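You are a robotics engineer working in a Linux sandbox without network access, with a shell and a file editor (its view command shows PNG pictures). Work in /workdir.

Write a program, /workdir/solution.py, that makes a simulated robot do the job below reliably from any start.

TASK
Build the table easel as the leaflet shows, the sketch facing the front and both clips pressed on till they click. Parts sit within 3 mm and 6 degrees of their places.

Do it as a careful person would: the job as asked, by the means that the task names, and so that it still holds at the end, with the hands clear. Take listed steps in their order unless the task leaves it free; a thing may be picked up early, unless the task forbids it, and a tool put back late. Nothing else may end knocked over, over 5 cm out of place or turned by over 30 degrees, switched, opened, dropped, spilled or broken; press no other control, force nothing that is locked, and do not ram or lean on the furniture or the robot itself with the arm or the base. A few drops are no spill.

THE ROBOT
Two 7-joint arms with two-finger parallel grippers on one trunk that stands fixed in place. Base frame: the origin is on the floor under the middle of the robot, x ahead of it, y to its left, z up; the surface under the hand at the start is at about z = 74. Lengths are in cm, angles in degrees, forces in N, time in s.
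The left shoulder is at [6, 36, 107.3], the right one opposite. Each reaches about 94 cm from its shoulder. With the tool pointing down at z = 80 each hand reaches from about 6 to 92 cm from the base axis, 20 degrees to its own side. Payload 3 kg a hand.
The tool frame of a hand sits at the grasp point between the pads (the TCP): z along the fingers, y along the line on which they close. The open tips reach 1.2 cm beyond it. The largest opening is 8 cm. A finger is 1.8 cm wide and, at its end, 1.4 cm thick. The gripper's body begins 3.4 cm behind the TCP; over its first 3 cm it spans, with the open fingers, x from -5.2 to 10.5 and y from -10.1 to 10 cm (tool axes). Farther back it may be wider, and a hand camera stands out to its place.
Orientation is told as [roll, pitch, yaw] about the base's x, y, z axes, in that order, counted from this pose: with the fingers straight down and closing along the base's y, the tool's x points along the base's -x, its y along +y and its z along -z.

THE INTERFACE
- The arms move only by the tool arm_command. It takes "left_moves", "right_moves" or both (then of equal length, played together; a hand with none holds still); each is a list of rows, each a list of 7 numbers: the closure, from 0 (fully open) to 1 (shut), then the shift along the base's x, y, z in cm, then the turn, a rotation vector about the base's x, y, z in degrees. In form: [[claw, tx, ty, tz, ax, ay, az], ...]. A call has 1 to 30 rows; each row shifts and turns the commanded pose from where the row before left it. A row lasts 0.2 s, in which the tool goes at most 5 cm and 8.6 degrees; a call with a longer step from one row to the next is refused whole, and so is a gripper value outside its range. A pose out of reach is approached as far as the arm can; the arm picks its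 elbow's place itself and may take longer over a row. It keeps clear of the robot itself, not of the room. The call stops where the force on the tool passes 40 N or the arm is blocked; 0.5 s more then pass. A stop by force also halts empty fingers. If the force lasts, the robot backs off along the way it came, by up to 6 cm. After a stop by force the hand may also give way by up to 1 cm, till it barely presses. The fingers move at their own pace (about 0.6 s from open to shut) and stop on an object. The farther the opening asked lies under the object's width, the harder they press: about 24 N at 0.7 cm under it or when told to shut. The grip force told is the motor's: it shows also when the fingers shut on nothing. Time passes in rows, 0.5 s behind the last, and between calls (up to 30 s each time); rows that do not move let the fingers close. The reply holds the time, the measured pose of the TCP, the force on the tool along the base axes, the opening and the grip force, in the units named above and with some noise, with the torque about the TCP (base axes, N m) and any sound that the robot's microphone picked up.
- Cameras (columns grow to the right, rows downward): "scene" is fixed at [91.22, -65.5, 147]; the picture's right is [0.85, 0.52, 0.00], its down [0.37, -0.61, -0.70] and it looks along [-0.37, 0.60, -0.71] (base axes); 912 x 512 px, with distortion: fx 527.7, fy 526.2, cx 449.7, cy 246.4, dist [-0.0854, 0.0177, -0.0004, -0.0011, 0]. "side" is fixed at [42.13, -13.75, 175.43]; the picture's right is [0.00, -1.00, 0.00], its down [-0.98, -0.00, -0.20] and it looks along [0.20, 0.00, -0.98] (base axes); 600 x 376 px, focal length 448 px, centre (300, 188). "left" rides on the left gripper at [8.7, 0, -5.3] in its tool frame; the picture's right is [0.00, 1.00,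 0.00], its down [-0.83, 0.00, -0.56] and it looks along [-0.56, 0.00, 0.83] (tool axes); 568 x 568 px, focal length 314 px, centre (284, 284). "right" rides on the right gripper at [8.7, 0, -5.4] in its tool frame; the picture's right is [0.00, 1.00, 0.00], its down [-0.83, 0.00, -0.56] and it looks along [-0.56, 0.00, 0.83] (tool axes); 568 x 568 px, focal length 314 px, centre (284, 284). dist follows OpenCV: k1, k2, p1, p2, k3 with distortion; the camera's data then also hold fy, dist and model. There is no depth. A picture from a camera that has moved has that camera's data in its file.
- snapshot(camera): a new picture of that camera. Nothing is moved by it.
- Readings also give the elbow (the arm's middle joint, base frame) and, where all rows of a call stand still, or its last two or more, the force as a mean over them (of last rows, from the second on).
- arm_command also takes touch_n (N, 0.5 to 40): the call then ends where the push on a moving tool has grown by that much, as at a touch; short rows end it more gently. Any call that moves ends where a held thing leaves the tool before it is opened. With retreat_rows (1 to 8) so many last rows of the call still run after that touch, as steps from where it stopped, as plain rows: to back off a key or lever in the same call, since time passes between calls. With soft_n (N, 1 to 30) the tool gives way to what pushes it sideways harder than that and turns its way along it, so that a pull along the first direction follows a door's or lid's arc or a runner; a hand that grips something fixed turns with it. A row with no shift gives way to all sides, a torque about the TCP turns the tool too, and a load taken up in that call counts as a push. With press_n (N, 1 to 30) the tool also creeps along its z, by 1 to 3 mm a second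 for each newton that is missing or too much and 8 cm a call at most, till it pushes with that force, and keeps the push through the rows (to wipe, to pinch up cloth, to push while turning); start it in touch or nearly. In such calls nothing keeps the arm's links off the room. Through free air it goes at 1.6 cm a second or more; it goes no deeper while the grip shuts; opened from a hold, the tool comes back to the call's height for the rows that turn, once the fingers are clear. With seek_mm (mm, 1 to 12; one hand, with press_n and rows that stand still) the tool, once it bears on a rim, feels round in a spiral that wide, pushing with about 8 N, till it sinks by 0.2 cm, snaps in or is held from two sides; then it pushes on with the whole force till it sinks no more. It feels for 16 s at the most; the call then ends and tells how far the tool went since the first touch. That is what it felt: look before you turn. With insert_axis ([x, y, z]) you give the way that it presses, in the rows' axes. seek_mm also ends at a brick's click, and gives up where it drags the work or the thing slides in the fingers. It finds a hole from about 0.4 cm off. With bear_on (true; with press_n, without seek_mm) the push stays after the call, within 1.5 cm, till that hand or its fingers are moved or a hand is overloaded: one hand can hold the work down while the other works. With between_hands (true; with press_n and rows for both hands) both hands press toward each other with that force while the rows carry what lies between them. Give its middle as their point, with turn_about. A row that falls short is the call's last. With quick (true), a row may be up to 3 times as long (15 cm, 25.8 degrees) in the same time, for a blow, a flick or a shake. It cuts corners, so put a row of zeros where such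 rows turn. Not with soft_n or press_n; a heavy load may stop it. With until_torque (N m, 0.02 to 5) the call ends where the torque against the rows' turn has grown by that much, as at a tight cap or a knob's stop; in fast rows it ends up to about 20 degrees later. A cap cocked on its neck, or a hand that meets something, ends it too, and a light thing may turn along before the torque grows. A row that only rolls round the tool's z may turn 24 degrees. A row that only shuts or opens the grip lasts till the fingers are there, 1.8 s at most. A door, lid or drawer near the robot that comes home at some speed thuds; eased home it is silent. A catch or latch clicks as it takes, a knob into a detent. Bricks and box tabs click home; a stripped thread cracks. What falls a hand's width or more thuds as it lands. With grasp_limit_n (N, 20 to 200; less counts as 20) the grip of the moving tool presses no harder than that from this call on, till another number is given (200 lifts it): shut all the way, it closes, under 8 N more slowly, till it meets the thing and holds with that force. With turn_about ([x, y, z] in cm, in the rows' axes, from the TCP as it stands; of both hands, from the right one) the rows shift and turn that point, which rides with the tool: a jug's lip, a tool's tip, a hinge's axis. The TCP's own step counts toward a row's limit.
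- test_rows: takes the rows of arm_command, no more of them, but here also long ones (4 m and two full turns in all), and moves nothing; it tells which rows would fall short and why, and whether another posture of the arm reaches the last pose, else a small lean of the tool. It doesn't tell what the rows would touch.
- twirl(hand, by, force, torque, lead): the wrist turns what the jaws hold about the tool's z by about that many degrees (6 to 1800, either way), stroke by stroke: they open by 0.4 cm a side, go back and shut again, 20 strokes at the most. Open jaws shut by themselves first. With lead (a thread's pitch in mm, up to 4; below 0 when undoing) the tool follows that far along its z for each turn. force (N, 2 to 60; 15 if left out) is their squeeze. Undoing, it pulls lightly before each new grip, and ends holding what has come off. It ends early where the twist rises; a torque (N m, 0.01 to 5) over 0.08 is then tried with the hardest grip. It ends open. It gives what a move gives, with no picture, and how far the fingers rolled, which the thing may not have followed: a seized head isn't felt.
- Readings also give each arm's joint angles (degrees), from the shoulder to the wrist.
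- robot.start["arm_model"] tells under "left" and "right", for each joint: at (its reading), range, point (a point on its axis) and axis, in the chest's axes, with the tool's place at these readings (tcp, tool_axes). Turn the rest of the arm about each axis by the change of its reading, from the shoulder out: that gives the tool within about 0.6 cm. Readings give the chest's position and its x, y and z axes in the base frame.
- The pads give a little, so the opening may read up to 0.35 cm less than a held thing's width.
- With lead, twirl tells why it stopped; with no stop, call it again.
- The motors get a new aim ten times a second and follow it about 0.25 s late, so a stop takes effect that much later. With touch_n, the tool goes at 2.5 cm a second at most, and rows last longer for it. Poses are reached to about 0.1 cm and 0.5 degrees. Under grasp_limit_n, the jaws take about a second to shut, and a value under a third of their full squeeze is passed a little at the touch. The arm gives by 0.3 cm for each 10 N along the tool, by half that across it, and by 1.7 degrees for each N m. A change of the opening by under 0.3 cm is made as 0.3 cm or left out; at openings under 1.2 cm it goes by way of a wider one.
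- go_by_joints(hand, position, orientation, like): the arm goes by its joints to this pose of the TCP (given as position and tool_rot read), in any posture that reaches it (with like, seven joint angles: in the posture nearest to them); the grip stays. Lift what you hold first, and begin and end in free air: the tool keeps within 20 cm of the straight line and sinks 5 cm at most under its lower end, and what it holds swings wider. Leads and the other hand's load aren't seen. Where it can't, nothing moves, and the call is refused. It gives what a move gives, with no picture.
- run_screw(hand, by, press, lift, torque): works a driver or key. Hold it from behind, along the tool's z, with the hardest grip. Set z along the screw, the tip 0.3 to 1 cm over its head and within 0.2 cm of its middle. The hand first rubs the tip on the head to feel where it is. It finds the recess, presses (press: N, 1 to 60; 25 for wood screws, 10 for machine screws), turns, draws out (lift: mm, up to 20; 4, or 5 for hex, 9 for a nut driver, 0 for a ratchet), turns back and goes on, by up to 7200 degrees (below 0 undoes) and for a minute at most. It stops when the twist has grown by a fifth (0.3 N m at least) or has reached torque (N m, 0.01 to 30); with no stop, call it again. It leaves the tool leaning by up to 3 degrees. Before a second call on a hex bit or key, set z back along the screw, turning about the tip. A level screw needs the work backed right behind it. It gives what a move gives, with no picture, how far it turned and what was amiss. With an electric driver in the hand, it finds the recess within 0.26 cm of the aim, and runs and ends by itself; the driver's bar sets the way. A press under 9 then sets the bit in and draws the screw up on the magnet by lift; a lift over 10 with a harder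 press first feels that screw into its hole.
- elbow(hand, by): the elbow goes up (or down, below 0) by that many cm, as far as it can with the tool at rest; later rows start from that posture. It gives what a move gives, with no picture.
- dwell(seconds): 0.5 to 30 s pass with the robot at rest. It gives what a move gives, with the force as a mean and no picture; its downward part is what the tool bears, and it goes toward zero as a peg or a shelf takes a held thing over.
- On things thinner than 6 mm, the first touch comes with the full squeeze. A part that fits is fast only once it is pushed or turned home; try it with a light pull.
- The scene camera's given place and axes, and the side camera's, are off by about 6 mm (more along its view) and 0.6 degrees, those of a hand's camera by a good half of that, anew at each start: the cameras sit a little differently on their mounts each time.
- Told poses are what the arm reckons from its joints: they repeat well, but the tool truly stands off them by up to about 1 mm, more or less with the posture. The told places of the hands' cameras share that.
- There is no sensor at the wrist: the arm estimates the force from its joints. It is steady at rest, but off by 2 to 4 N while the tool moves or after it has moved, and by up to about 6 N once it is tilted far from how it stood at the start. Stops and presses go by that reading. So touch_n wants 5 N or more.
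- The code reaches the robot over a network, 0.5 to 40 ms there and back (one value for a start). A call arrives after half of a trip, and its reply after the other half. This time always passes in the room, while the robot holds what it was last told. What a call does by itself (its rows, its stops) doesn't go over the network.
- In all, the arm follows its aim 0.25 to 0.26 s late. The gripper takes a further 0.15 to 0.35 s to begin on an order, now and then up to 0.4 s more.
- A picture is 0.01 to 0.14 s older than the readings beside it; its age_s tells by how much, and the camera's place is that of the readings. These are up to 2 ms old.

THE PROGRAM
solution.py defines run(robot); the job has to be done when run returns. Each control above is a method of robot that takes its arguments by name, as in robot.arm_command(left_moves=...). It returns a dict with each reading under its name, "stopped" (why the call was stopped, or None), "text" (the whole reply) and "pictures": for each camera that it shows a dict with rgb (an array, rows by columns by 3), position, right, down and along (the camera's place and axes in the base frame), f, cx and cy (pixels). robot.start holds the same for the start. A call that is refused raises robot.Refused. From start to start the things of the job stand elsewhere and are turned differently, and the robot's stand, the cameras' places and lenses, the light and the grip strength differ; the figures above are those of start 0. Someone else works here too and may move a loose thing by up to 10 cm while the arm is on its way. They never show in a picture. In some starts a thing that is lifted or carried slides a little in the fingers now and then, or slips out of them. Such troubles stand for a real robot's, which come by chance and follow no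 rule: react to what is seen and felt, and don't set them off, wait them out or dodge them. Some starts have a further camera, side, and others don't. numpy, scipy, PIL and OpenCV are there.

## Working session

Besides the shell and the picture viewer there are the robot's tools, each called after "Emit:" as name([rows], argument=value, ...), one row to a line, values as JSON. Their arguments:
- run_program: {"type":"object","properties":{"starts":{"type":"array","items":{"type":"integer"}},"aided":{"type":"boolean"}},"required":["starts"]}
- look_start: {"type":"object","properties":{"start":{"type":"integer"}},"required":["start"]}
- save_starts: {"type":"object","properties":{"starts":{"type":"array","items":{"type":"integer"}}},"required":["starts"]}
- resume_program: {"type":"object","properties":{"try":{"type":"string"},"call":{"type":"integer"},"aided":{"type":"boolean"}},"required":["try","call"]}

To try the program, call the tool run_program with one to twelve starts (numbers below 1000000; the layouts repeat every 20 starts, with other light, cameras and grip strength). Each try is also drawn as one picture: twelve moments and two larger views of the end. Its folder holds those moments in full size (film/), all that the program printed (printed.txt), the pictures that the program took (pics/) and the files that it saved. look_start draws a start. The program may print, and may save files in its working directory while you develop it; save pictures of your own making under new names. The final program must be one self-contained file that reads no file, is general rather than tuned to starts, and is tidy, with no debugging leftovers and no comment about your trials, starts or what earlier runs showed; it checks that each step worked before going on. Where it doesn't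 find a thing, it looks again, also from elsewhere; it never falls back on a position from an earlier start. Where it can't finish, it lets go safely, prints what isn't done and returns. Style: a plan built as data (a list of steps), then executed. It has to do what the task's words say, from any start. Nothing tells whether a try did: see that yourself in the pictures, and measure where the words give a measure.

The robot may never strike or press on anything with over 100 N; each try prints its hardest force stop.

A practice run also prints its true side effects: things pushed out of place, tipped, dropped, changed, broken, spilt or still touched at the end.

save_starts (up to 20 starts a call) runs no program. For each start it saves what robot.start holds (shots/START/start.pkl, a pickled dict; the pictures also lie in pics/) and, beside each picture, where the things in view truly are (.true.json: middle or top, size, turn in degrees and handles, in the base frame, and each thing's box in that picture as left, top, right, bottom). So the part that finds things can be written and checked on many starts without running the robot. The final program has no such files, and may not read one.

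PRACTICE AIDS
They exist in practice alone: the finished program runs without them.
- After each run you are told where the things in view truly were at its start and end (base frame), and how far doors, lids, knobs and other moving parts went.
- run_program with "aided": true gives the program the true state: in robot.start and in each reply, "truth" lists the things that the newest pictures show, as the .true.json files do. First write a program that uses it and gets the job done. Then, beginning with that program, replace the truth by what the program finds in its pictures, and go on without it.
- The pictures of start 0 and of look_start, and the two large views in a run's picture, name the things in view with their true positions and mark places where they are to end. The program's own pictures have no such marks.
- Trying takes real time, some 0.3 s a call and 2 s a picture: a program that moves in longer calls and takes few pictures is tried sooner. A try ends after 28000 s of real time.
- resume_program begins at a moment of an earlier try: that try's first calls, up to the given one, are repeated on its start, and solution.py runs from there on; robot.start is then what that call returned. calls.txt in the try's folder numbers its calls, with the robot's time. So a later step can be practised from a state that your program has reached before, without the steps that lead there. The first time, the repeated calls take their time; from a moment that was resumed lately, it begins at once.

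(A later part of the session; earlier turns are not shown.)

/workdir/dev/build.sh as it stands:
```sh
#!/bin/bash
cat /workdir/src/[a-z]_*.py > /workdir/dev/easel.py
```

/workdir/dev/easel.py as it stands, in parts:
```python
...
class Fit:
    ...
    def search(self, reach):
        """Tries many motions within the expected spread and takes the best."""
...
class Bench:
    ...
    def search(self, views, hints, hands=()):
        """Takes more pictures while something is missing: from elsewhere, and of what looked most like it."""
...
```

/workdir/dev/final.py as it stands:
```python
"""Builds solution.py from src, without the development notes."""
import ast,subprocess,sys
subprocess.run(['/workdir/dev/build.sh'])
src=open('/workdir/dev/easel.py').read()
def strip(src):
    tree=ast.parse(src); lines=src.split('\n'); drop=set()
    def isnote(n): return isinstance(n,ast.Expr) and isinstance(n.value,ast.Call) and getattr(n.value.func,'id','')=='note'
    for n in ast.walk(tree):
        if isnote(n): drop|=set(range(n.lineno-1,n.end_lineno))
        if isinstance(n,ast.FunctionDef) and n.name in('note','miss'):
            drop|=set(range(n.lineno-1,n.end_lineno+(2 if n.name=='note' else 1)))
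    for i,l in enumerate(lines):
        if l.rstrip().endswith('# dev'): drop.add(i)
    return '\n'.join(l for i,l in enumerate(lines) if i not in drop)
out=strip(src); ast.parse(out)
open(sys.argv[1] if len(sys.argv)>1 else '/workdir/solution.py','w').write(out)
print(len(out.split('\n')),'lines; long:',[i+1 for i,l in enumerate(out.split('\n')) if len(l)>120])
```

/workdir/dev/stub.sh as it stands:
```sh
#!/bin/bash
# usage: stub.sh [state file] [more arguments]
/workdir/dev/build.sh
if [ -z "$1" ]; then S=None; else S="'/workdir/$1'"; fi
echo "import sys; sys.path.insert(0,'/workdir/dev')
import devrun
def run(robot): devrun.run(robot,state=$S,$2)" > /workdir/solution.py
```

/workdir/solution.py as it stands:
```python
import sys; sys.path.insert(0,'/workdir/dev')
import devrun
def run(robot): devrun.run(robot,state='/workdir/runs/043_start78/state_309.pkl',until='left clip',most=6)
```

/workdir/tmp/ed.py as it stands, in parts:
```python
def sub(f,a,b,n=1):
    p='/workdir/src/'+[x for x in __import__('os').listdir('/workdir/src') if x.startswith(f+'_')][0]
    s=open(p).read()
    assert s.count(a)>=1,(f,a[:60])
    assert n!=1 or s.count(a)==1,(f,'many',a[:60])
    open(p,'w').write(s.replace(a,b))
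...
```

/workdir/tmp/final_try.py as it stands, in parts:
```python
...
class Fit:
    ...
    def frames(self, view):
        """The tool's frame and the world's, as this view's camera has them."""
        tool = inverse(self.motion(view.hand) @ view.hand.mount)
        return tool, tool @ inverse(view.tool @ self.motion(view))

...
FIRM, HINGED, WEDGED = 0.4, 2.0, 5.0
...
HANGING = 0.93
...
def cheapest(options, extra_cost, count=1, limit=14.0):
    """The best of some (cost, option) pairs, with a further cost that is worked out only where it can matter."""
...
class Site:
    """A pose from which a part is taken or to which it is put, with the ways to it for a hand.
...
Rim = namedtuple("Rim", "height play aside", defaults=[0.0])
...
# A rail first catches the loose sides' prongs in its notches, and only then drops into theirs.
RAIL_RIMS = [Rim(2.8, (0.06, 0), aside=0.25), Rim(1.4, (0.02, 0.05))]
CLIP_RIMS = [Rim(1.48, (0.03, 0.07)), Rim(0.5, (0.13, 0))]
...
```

```bash
cd /workdir; cat src/f_arm.py
```

```text
# ---------------------------------------------------------------------------- arms

WIDEST = 8.0
EASY_POSTURE = np.array([10.0, 10.0, 0.0, 115.0, 0.0, 55.0, -45.0])


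class Trouble(Exception):
    """A step did not go as planned."""


class Mislaid(Trouble):
    """Things on the table don't stand as they were believed to."""


def reading_pose(reading, name):
    axes = Rotation.from_euler("xyz", reading[name + "_tool_rot"], degrees=True).as_matrix()
    return pose(reading[name + "_position"], axes @ TOOL_DOWN)


def between(a, b, part):
    """The pose that lies this part of the way from a to b."""
    spin = Rotation.from_matrix(b[:3, :3] @ a[:3, :3].T).as_rotvec()
    return pose(a[:3, 3] + part * (b[:3, 3] - a[:3, 3]), Rotation.from_rotvec(part * spin).as_matrix() @ a[:3, :3])


def divided(path, cm, degrees):
    """The path after its first pose, in steps no longer than these."""
    steps = []
    for a, b in zip(path, path[1:]):
        far, angle = difference(a, b)
        count = int(max(far / cm, angle / degrees)) + 1
        steps += [between(a, b, (i + 1) / count) for i in range(count)]
    return steps


class Chain:
    """The joints of one arm. Works on many postures at once."""

    def __init__(self, model, chest):
        self.at = np.array(model["at"])
        self.low, self.high = np.array(model["range"]).T
        self.points = apply(chest, model["point"])
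        self.axes = unit(np.array(model["axis"]) @ chest[:3, :3].T)
        self.tool = chest @ pose(model["tcp"], Rotation.from_matrix(np.transpose(model["tool_axes"])).as_matrix())

    def forward(self, postures):
        """Tool poses, and a point and the axis of every joint."""
        angles = np.radians(postures - self.at)
        frame = np.tile(np.eye(4), (len(angles), 1, 1))
        points, axes = [], []
        for angle, point, axis in zip(angles.T, self.points, self.axes):
            points.append(frame[:, :3, :3] @ point + frame[:, :3, 3])
            axes.append(frame[:, :3, :3] @ axis)
            joint = np.tile(np.eye(4), (len(angles), 1, 1))
            joint[:, :3, :3] = Rotation.from_rotvec(angle[:, None] * axis).as_matrix()
            joint[:, :3, 3] = point - joint[:, :3, :3] @ point
            frame = frame @ joint
        return frame @ self.tool, np.stack(points, 1), np.stack(axes, 1)

    def solve(self, targets, seeds=None, margin=7.0):
        """Postures with the elbow up for these tool poses, and which of them are reached."""
        targets = np.asarray(targets)
        low, high = self.low + margin, self.high - margin
        low[3] = 38.0
        postures = self.guess(targets) if seeds is None else np.array(seeds, float)
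        for step in range(40):
            postures = np.clip(postures, low, high)
            tools, points, axes = self.forward(postures)
            spin = Rotation.from_matrix(targets[:, :3, :3] @ tools[:, :3, :3].transpose(0, 2, 1)).as_rotvec()
            miss = np.c_[targets[:, :3, 3] - tools[:, :3, 3], 25 * spin]
            size = np.linalg.norm(miss, axis=1)
            if size.max() < 0.02 and step > 3:
                break
            slopes = np.concatenate([np.cross(axes, tools[:, None, :3, 3] - points), 25 * axes], axis=2)
            drift = np.radians(EASY_POSTURE - postures) * (0, 0, 0.2, 0, 0, 0, 0) * (step < 25)
            wanted = miss * np.minimum(1, 15 / (size + 1e-9))[:, None] - np.einsum("nj,njk->nk", drift, slopes)
            normal = slopes.transpose(0, 2, 1) @ slopes + 3 * np.eye(6)
            postures = postures + np.degrees(drift + (slopes @ np.linalg.solve(normal, wanted[:, :, None]))[:, :, 0])
        return postures, size < 0.15

    def guess(self, targets):
        """The easy posture, swung toward each target and with the hand rolled to suit it."""
        postures = np.tile(EASY_POSTURE, (len(targets), 1))
        way = targets[:, :3, 3] - 20 * targets[:, :3, 2] - self.points[0]
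        postures[:, 0] = np.degrees(np.arctan2(way[:, 1], way[:, 0])) * np.sign(self.axes[0, 2])
        tools, _, axes = self.forward(postures)
        spin = Rotation.from_matrix(targets[:, :3, :3] @ tools[:, :3, :3].transpose(0, 2, 1)).as_quat()
        roll = 2 * np.degrees(np.arctan2((spin[:, :3] * axes[:, 6]).sum(1), spin[:, 3]))
        postures[:, 6] += (roll + 180) % 360 - 180
        return postures


class Hand:
    """One arm with its gripper and camera."""

    def __init__(self, robot, name, readings):
        self.robot, self.name, self.readings = robot, name, readings
        chest = pose(readings["chest position"], np.transpose(readings["chest axes"]))
        self.chain = Chain(readings["arm_model"][name], chest)
        self.outward = np.sign(self.chain.points[0, 1])
        picture = robot.snapshot(camera=name)["pictures"][name]
        self.told_mount = inverse(self.tool) @ camera_pose(picture)
        self.mount = self.told_mount.copy()
        self.closure = max(0.0, 1 - self.gap / WIDEST)
        self.aim = self.tool
        self.partner = self.table_shade = None
        self.clicked = False

    @property
    def tool(self):
        return reading_pose(self.readings, self.name)

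    @property
    def gap(self):
        return self.readings[self.name + "_finger_gap"]

    @property
    def posture(self):
        return np.array(self.readings[self.name + "_joint angles"])

    @property
    def force(self):
        return np.array(self.readings[self.name + "_wrist_force"])

    def call(self, control, **arguments):
        try:
            reply = getattr(self.robot, control)(**arguments)
        except self.robot.Refused as refusal:
            raise Trouble(f"the robot refused a call: {refusal}") from refusal
        self.readings.update(reply)
        self.clicked |= any(sound in str(reply.get("heard")) for sound in ("snap", "click"))
        if "heard" in reply:  # dev
            note("heard", reply["heard"])
        return reply

    def rows(self, path):
        rows = []
        for a, b in zip([self.aim] + path, path):
            spin = Rotation.from_matrix(b[:3, :3] @ a[:3, :3].T).as_rotvec(degrees=True)
            rows.append([float(v) for v in (self.closure, *(b[:3, 3] - a[:3, 3]), *spin)])
        return rows

    def can_follow(self, path):
        """Asks the robot whether its joints and its other arm allow this path."""
        rows = self.rows(path[::-(len(path) // 30 + 1)][::-1])
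        return "fall short" not in self.call("test_rows", **{self.name + "_moves": rows})["text"]

    def move(self, *waypoints, pace=4.5, settle=0, **options):
        """Goes through these tool poses; tells whether a touch, if one was to be felt for, ended the move."""
        rows = self.rows(divided([self.aim, *waypoints], pace, 8.0) + [waypoints[-1]] * settle)
        for first in range(0, len(rows), 30):
            reply = self.call("arm_command", **{self.name + "_moves": rows[first:first + 30]}, **options)
            if reply["stopped"]:
                break
        far, angle = difference(waypoints[-1], self.tool)
        self.aim = between(waypoints[-1], self.tool, 1 if reply["stopped"] or far > 0.4 or angle > 1.5 else 0.25)
        if reply["stopped"] and ("touch_n" not in options or "left the tool" in reply["stopped"]):
            raise Trouble(reply["stopped"])
        return bool(reply["stopped"])

    def creep(self, goal, touch_n=7):
        """A short, slow move that also makes up for what the arm has fallen short so far."""
        self.aim = between(self.aim, self.tool, 0.3)
        return self.move(goal, pace=0.15, settle=1, touch_n=touch_n)

    def stay(self, rows=1, **options):
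        still = [float(self.closure)] + [0.0] * 6
        reply = self.call("arm_command", **{self.name + "_moves": [still] * rows}, **options)
        if options or reply["stopped"]:
            self.aim = self.tool
        return reply

    def open_to(self, gap):
        self.closure = float(np.clip(1 - gap / WIDEST, 0, 1))
        return self.stay()

    def look(self):
        return View(self.robot.snapshot(camera=self.name)["pictures"][self.name], self)

    def tool_for_camera(self, position, pitch, yaw):
        """The tool pose with the camera at this place; at pitch 34 it looks straight down."""
        axes = turn(Z, yaw) @ turn(Y, pitch) @ TOOL_DOWN
        return pose(np.asarray(position, float) - axes @ self.mount[:3, 3], axes)
```

```bash
cd /workdir; cat > tmp/z1.py <<'E'
import glob,re,collections
cnt=collections.Counter(); 
for f in sorted(glob.glob('runs/03[3-9]_*/log.txt')+glob.glob('runs/04*/log.txt')):
    step=None; seq=[]
    def flush():
        if not seq: return
        by=collections.Counter((r,n) for r,n,_ in seq)
        for (r,n),c in by.items():
            cnt[(step.split()[-1] if 'rail' not in step else step),r,min(c,9)]+=1
            if c>2: print(f[5:17],step,r,n,c,[x[2] for x in seq if x[:2]==(r,n)][-1])
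    for l in open(f):
        if '====' in l: flush(); step=l.split('==== ')[1].strip(); seq=[]
        m=re.search(r's rim ([\d.]+) (\d) (\[.*\])',l)
        if m: seq.append((m[1],m[2],m[3]))
    flush()
for k in sorted(cnt): print(k,cnt[k])
E
python3 tmp/z1.py
```

```text
034_start20/ top rail 1.4 0 7 [-0.02 0.04]
036_start33/ top rail 1.4 0 3 [0 0]
036_start34/ ledge 0.6 0 3 [0 0]
036_start40/ top rail 1.4 1 4 [-0.02 -0.04]
036_start40/ top rail 1.4 0 3 [0.02 0.04]
036_start42/ top rail 1.4 1 3 [-0.02 -0.04]
036_start43/ left side 1.2 0 4 [-0.05 -0.05]
037_start47/ left side 1.2 0 17 [-0.16 -0.16]
037_start48/ right clip 0.5 0 6 [-0.1 0]
037_start49/ top rail 1.4 1 3 [0.02 0.04]
037_start49/ right clip 0.5 0 11 [0 0]
037_start50/ top rail 1.4 1 3 [0 0]
037_start51/ low rail 1.4 1 4 [-0.02 -0.04]
037_start52/ ledge 0.6 1 7 [-0.06 0.06]
037_start53/ low rail 2.8 0 3 [0 0.25]
037_start54/ ledge 0.6 0 3 [0 0]
038_start56/ low rail 1.4 1 4 [-0.02 -0.04]
038_start56/ top rail 1.4 0 6 [-0.02 0.04]
038_start59/ top rail 1.4 0 3 [0.02 -0.04]
038_start59/ top rail 1.4 1 4 [0 0]
038_start59/ right clip 0.5 0 7 [0 0]
038_start61/ right clip 0.5 0 9 [0 0]
038_start64/ ledge 0.6 1 10 [0 0.13]
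038_start66/ left clip 0.5 0 7 [0 0]
038_start67/ left clip 0.5 0 3 [0.1 0]
042_start71/ low rail 1.4 0 4 [-0.02 -0.04]
042_start71/ top rail 1.4 1 4 [0 0]
042_start74/ top rail 1.4 1 4 [-0.02 -0.04]
042_start74/ left clip 0.5 0 4 [-0.1 0]
042_start79/ top rail 1.4 1 17 [-0.05 -0.14]
('board', '0.7', 1) 51
('clip', '0.5', 1) 77
('clip', '0.5', 2) 17
('clip', '0.5', 3) 1
('clip', '0.5', 4) 1
('clip', '0.5', 6) 1
('clip', '0.5', 7) 2
('clip', '0.5', 9) 2
('clip', '1.4', 1) 58
('clip', '1.48', 1) 43
('cup', '1.2', 1) 48
('ledge', '0.6', 1) 91
('ledge', '0.6', 2) 17
('ledge', '0.6', 3) 2
('ledge', '0.6', 7) 1
('ledge', '0.6', 9) 1
('low rail', '1.4', 1) 109
('low rail', '1.4', 2) 12
('low rail', '1.4', 4) 3
('low rail', '2.8', 1) 114
('low rail', '2.8', 2) 9
('low rail', '2.8', 3) 1
('side', '1.2', 1) 119
('side', '1.2', 2) 1
('side', '1.2', 4) 1
('side', '1.2', 9) 1
('top rail', '1.4', 1) 89
('top rail', '1.4', 2) 16
('top rail', '1.4', 3) 6
('top rail', '1.4', 4) 4
('top rail', '1.4', 6) 1
('top rail', '1.4', 7) 1
('top rail', '1.4', 9) 1
('top rail', '2.8', 1) 112
('top rail', '2.8', 2) 6
```

```bash
cd /workdir; cp -r src tmp/src_v9; grep -n "likely = sorted" -B22 -A22 src/h_grips.py
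```

```text
301-
302-def meeting(source, giver, giving, taker, taking):
303-    """The best site in the air for a handover: both tools lean alike, each to the side of its own arm."""
304-    across = unit(apply(giving.tool, -20 * Z) - apply(taking.tool, -20 * Z)) * giver.outward
305-    ahead = unit(np.cross(across, 0.01 * taking.tool[:3, 0] - giving.tool[:3, 2] - taking.tool[:3, 2]))
306-    centred = pose(axes=[ahead, across, np.cross(ahead, across)]) @ pose(-(giving.tool + taking.tool)[:3, 3] / 2)
307-    frames = [pose(place, turn(Z, yaw) @ turn(Y, pitch)) @ centred
308-              for place in MEETING_PLACES for yaw in range(-50, 51, 25) for pitch in range(0, 360, 30)]
309-    (givers, here), (takers, there) = (strain(hand, np.array(frames) @ grip.tool, most_lean=95)
310-                                       for hand, grip in ((giver, giving), (taker, taking)))
311-
312-    def narrowness(i):
313-        if cdist(arm_balls(giver.chain, givers[i]), arm_balls(taker.chain, takers[i])).min() < 2 * BALL + 4:
314-            return np.inf
315-        cost = Site(source.kind, frames[i], source.room, depth=0).cost(giver, giving)
316-        for hand, grip, other, theirs, posture in ((taker, taking, giver, giving, givers[i]),
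317-                                                   (giver, giving, taker, taking, takers[i])):
318-            if cost < np.inf:
319-                room = source.room.plus(arm_points(other.chain, posture, frames[i] @ theirs.tool, theirs.width + 1.0))
320-                cost += Site(source.kind, frames[i], room, taking=hand is taker).cost(hand, grip, loaded=False)
321-        return cost
322-    costs = here + there + [(frame[2, 3] - TABLE) / 20 for frame in frames]
323:    likely = sorted((cost, i) for i, cost in enumerate(costs) if giving.rock != HINGED or frames[i][2, 2] > HANGING)[:40]
324-    return [(cost, Site(source.kind, frames[i], source.room, depth=0))
325-            for cost, i in cheapest(likely, narrowness, limit=30)]
326-
327-
328-def hoisted(hands, source):
329-    """The cheapest move that lifts a lying board by one of its ears, till it hangs free."""
330-    site = Site(source.kind, source.frame, source.room, depth=19, taking=True, hold=HINGED, setbacks=source.setbacks)
331-    return [(cost, Move("hoist", *hold, site)) for cost, hold in shortlist(hands, site, 1)]
332-
333-
334-def presses(kind, frame):
335-    """Poses of the nearly shut fingers just over a lying part, from which their tips can come down on it."""
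336-    skin, middle, found = apply(frame, kind.skin), apply(frame, kind.skin.mean(0)), []
337-    top = skin[kind.skin_normals @ frame[2, :3] > 0.7]
338-    reach = np.linalg.norm(top - middle, axis=1).max()
339-    for offset in [0 * X] + [way * reach * 0.55 for way in (X, -X, Y, -Y, Z, -Z)] * int(reach > 6):
340-        aim = middle + frame[:3, :3] @ offset
341-        near = top[np.linalg.norm((top - aim)[:, :2], axis=1) < 1.7]
342-        if len(near) and (not offset.any() or abs(frame[2, :3] @ unit(offset)) < 0.7):
343-            spot = np.r_[aim[:2], near[:, 2].max() + 0.5]
344-            for yaw, tilt in itertools.product(range(0, 360, 15), (0, -17, 17, -34, 34)):
345-                axes = turn(Z, yaw) @ turn(Y, tilt) @ TOOL_DOWN
```

```bash
cd /workdir; cat tmp/ed.py | head -30; python3 - <<'E'
import sys; sys.path.insert(0,'tmp')
from ed import *
sub('h','''    likely = sorted((cost, i) for i, cost in enumerate(costs) if giving.rock != HINGED or frames[i][2, 2] > HANGING)[:40]
    return [(cost, Site(source.kind, frames[i], source.room, depth=0))
            for cost, i in cheapest(likely, narrowness, limit=30)]''','''    likely = sorted((cost, i) for i, cost in enumerate(costs) if giving.rock != HINGED or frames[i][2, 2] > HANGING)
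    return [(cost, Site(source.kind, frames[i], source.room, depth=0))
            for cost, i in cheapest(likely[:40], narrowness, limit=30)]''')
sub('k','Rim(1.4, (0.02, 0.05))','Rim(1.4, (0.05, 0.05))')
E
python3 dev/final.py tmp/final_try.py; dev/stub.sh; cat solution.py; cat tmp/brief.sh
```

```text
def sub(f,a,b,n=1):
    p='/workdir/src/'+[x for x in __import__('os').listdir('/workdir/src') if x.startswith(f+'_')][0]
    s=open(p).read()
    assert s.count(a)>=1,(f,a[:60])
    assert n!=1 or s.count(a)==1,(f,'many',a[:60])
    open(p,'w').write(s.replace(a,b))
def between(f,a,b,new):
    p='/workdir/src/'+[x for x in __import__('os').listdir('/workdir/src') if x.startswith(f+'_')][0]
    s=open(p).read()
    assert s.count(a)==1,(f,a[:60],s.count(a))
    i=s.index(a); j=len(s) if b is None else s.index(b,i+1)
    open(p,'w').write(s[:i]+new+s[j:])
2376 lines; long: []
import sys; sys.path.insert(0,'/workdir/dev')
import devrun
def run(robot): devrun.run(robot,state=None,)
#!/bin/bash
# usage: brief.sh NNN
for d in /workdir/runs/$1_start*; do echo "--- $(basename $d)"; python3 - $d/log.txt <<'P'
import sys,re
out=[];cur=None
for l in open(sys.argv[1]):
    w=l.split()
    if len(w)<3 or not w[0].isdigit():
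        if re.match(r'\S*(Error|Trouble|Refused)',l): out.append('EXC '+l.strip()[:150])
        continue
    if w[2]=='====': out.append('| '+w[0]+':'+''.join(x[0] for x in w[3:-1])+w[-1][:5])
    elif w[2]=='down': out.append('x' if w[4]=='True' else 'v')
    elif w[2]=='home': out.append('h'+l.split('[')[1].split(']')[0].replace(' ',','))
    elif w[2]=='pressed': out.append('p'+w[3]+w[4][0])
    elif w[2]=='refit': out.append('r')
    elif w[2]=='TROUBLE': out.append('!'+w[0]+'<'+' '.join(w[3:]).replace('stopped in row','row').replace('; the commanded pose is now the measured one','')[:60]+'>')
    elif w[2]=='heard': out.append('~'+' '.join(w[3:])[:30])
    elif w[2]=='PRINT' and w[3]!='Looking': out.append('** '+' '.join(w[3:]))
    elif w[2]=='real': out.append('END '+w[1]+' real '+w[3])
print(' '.join(out))
P
done
```

```bash
cd /workdir; python3 dev/final.py; cp solution.py tmp/fallback_046.py; head -40 solution.py
```

```text
2376 lines; long: []
"""Builds the table easel: sides, rails, ledge, board, clips and cup, in the leaflet's order.

The hand cameras find the parts by colour, then fit the edges of their models. Every part is
measured again in the fingers, against its seat, before it is put in, and checked afterwards.
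Lengths are in cm and poses are 4 x 4 matrices.
"""
import contextlib
import functools
import itertools
from collections import Counter, namedtuple

import cv2
import numpy as np
from scipy import ndimage
from scipy.spatial import cKDTree
from scipy.spatial.distance import cdist
from scipy.spatial.transform import Rotation

# ---------------------------------------------------------------------------- poses

X, Y, Z = np.eye(3)
TOOL_DOWN = np.diag([-1.0, 1.0, -1.0])


def pose(position=(0, 0, 0), axes=np.eye(3)):
    result = np.eye(4)
    result[:3, :3], result[:3, 3] = axes, position
    return result


def turn(axis, degrees):
    return Rotation.from_rotvec(np.radians(degrees) * np.asarray(axis, float)).as_matrix()


def inverse(frame):
    return pose(-frame[:3, :3].T @ frame[:3, 3], frame[:3, :3].T)


def apply(frame, points):
    return np.asarray(points, float) @ frame[:3, :3].T + frame[:3, 3]
```

Emit:
run_program(starts=[80,81])

```text
start 80: the program ran to its end; ended at 690 s after 535 calls; force stops 0; side effects: none; picture: runs/046_start80/film.png
truly, at the start (base frame, cm): easel base middle [58.1, -7.2, 75.0], turned -90.0 degrees; easel side middle [69.9, 24.7, 82.1], turned -85.0 degrees; easel side middle [70.6, 16.7, 82.1], turned -85.0 degrees; cross rail middle [46.0, 14.6, 75.4], turned -108.0 degrees; cross rail middle [65.1, 7.4, 75.4], turned 6.0 degrees; pencil ledge middle [46.8, -13.2, 75.1], turned 94.0 degrees; drawing board middle [72.6, -37.2, 82.2], turned -98.0 degrees; stump cup middle [53.0, -28.1, 77.0], turned 114.0 degrees; board clip middle [66.1, -32.3, 77.9], turned -98.0 degrees; board clip middle [64.9, -40.2, 77.9], turned -98.0 degrees; brown mailer front wall middle [46.1, -74.5, 74.1], turned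 to 0.0 degrees (shut 90.0, open 0.0); brown mailer left front ear middle [46.2, -62.9, 74.1], turned to -0.0 degrees (shut 90.0, open 0.0); slotted rack middle [65.3, 20.2, 74.9], turned -85.0 degrees; brown mailer right front ear middle [46.2, -86.1, 74.1], turned to -0.0 degrees (shut 90.0, open 0.0); brown mailer middle [54.6, -74.5, 74.1], turned -90.0 degrees; brown mailer left outer wall middle [54.6, -62.5, 74.1], turned to -0.0 degrees (shut 90.0, open 0.0)
truly, at the end (base frame, cm): easel base middle [58.1, -7.2, 75.0], turned -90.0 degrees; easel side middle [58.2, 1.3, 82.3], turned -90.0 degrees; easel side middle [58.1, -10.8, 82.3], turned -90.0 degrees; cross rail middle [63.0, -4.8, 78.0], turned -90.0 degrees; cross rail middle [60.3, -4.8, 88.4], turned 90.0 degrees; pencil ledge middle [54.1, -4.7, 78.9], turned -90.0 degrees; drawing board middle [57.5, -4.7, 86.8], turned -90.0 degrees; stump cup middle [61.1, -16.4, 77.8], turned 89.0 degrees; board clip middle [60.0, 0.8, 93.5], turned -90.0 degrees; board clip middle [59.9, -10.2, 93.5], turned -90.0 degrees
truly, parts that move: brown mailer front wall turns from 90 (shut) to 0 (open) degrees: 0 at the start, 0 to 0 on the way, 0 at the end; brown mailer left front ear turns from 90 (shut) to 0 (open) degrees: -0 at the start, -0 to -0 on the way, -0 at the end; brown mailer right front ear turns from 90 (shut) to 0 (open) degrees: -0 at the start, -0 to -0 on the way, -0 at the end; brown mailer left outer wall turns from 90 (shut) to 0 (open) degrees: -0 at the start, -0 to -0 on the way, -0 at the end; brown mailer left wall top turns from 90 (shut) to 0 (open) degrees: 0 at the start, 0 to 0 on the way, 0 at the end; brown mailer left inner wall turns from 90 (shut) to 0 (open) degrees: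 0 at the start, 0 to 0 on the way, 0 at the end; brown mailer left back ear turns from 90 (shut) to 0 (open) degrees: 0 at the start, 0 to 0 on the way, 0 at the end; brown mailer left lid wing turns from 90 (shut) to 0 (open) degrees: 0 at the start, 0 to 0 on the way, 0 at the end
Looking again, because the fingers did not get round the part.
The easel is built.

start 81: the program ran to its end; ended at 561 s after 464 calls; force stops 0; side effects: none; picture: runs/046_start81/film.png
truly, at the start (base frame, cm): easel base middle [56.3, 0.7, 75.0], turned -90.0 degrees; easel side middle [57.5, 28.5, 82.1], turned -90.0 degrees; easel side middle [57.5, 20.5, 82.1], turned -90.0 degrees; cross rail middle [37.1, 21.6, 75.4], turned 85.0 degrees; cross rail middle [69.5, 25.5, 75.4], turned -86.0 degrees; pencil ledge middle [39.9, -0.1, 75.1], turned 124.0 degrees; drawing board middle [67.6, -26.3, 82.2], turned -83.0 degrees; stump cup middle [48.7, -21.2, 77.0], turned -60.0 degrees; board clip middle [60.0, -23.1, 77.9], turned -83.0 degrees; board clip middle [60.9, -31.1, 77.9], turned -83.0 degrees; slotted rack middle [52.5, 24.5, 74.9], turned -90.0 degrees; board holder middle [63.6, -26.7, 76.0], turned -83.0 degrees; easel leaflet middle [83.1, 1.2, 87.3], turned -93.0 degrees; eraser pack middle [62.0, -47.0, 74.9], turned -83.0 degrees
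truly, at the end (base frame, cm): easel base middle [56.3, 0.7, 75.0], turned -90.0 degrees; easel side middle [56.1, 9.2, 82.3], turned -90.0 degrees; easel side middle [56.2, -2.8, 82.3], turned -90.0 degrees; cross rail middle [58.4, 3.1, 88.4], turned 91.0 degrees; cross rail middle [60.9, 3.2, 78.0], turned -89.0 degrees; pencil ledge middle [52.2, 3.1, 78.9], turned -90.0 degrees; drawing board middle [55.6, 3.2, 86.8], turned -90.0 degrees; stump cup middle [59.4, -8.5, 77.8], turned -89.0 degrees; board clip middle [58.0, 8.7, 93.5], turned -90.0 degrees; board clip middle [58.0, -2.3, 93.5], turned -90.0 degrees; slotted rack middle [52.5, 24.5, 74.9], turned -90.0 degrees; board holder middle [63.7, -26.7, 76.0], turned -83.0 degrees
truly, parts that move: brown mailer left inner wall turns from 90 (shut) to 0 (open) degrees: 0 at the start, 0 to 0 on the way, 0 at the end; brown mailer left front ear turns from 90 (shut) to 0 (open) degrees: -0 at the start, -0 to -0 on the way, -0 at the end; brown mailer left wall top turns from 90 (shut) to 0 (open) degrees: 0 at the start, 0 to 0 on the way, 0 at the end; brown mailer left outer wall turns from 90 (shut) to 0 (open) degrees: -0 at the start, -0 to -0 on the way, -0 at the end; brown mailer left lid wing turns from 90 (shut) to 0 (open) degrees: 0 at the start, 0 to 0 on the way, 0 at the end; brown mailer left back ear turns from 90 (shut) to 0 (open) degrees: 0 at the start, 0 to 0 on the way, 0 at the end
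The easel is built.
```

View /workdir/runs/046_start80/film.png

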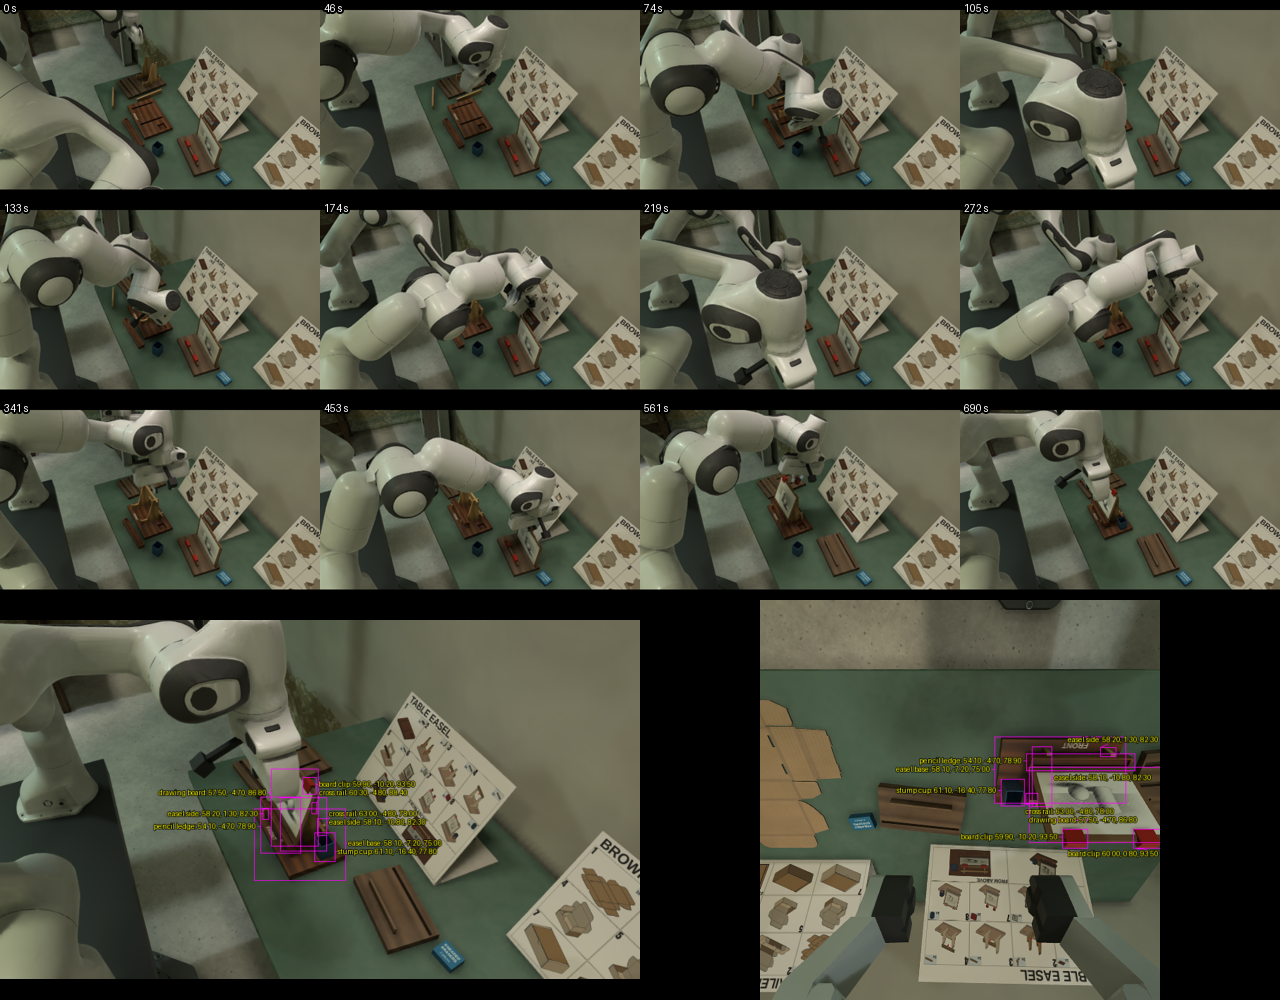

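```bash
cd /workdir; dev/stub.sh
```

```text
(no output)
```

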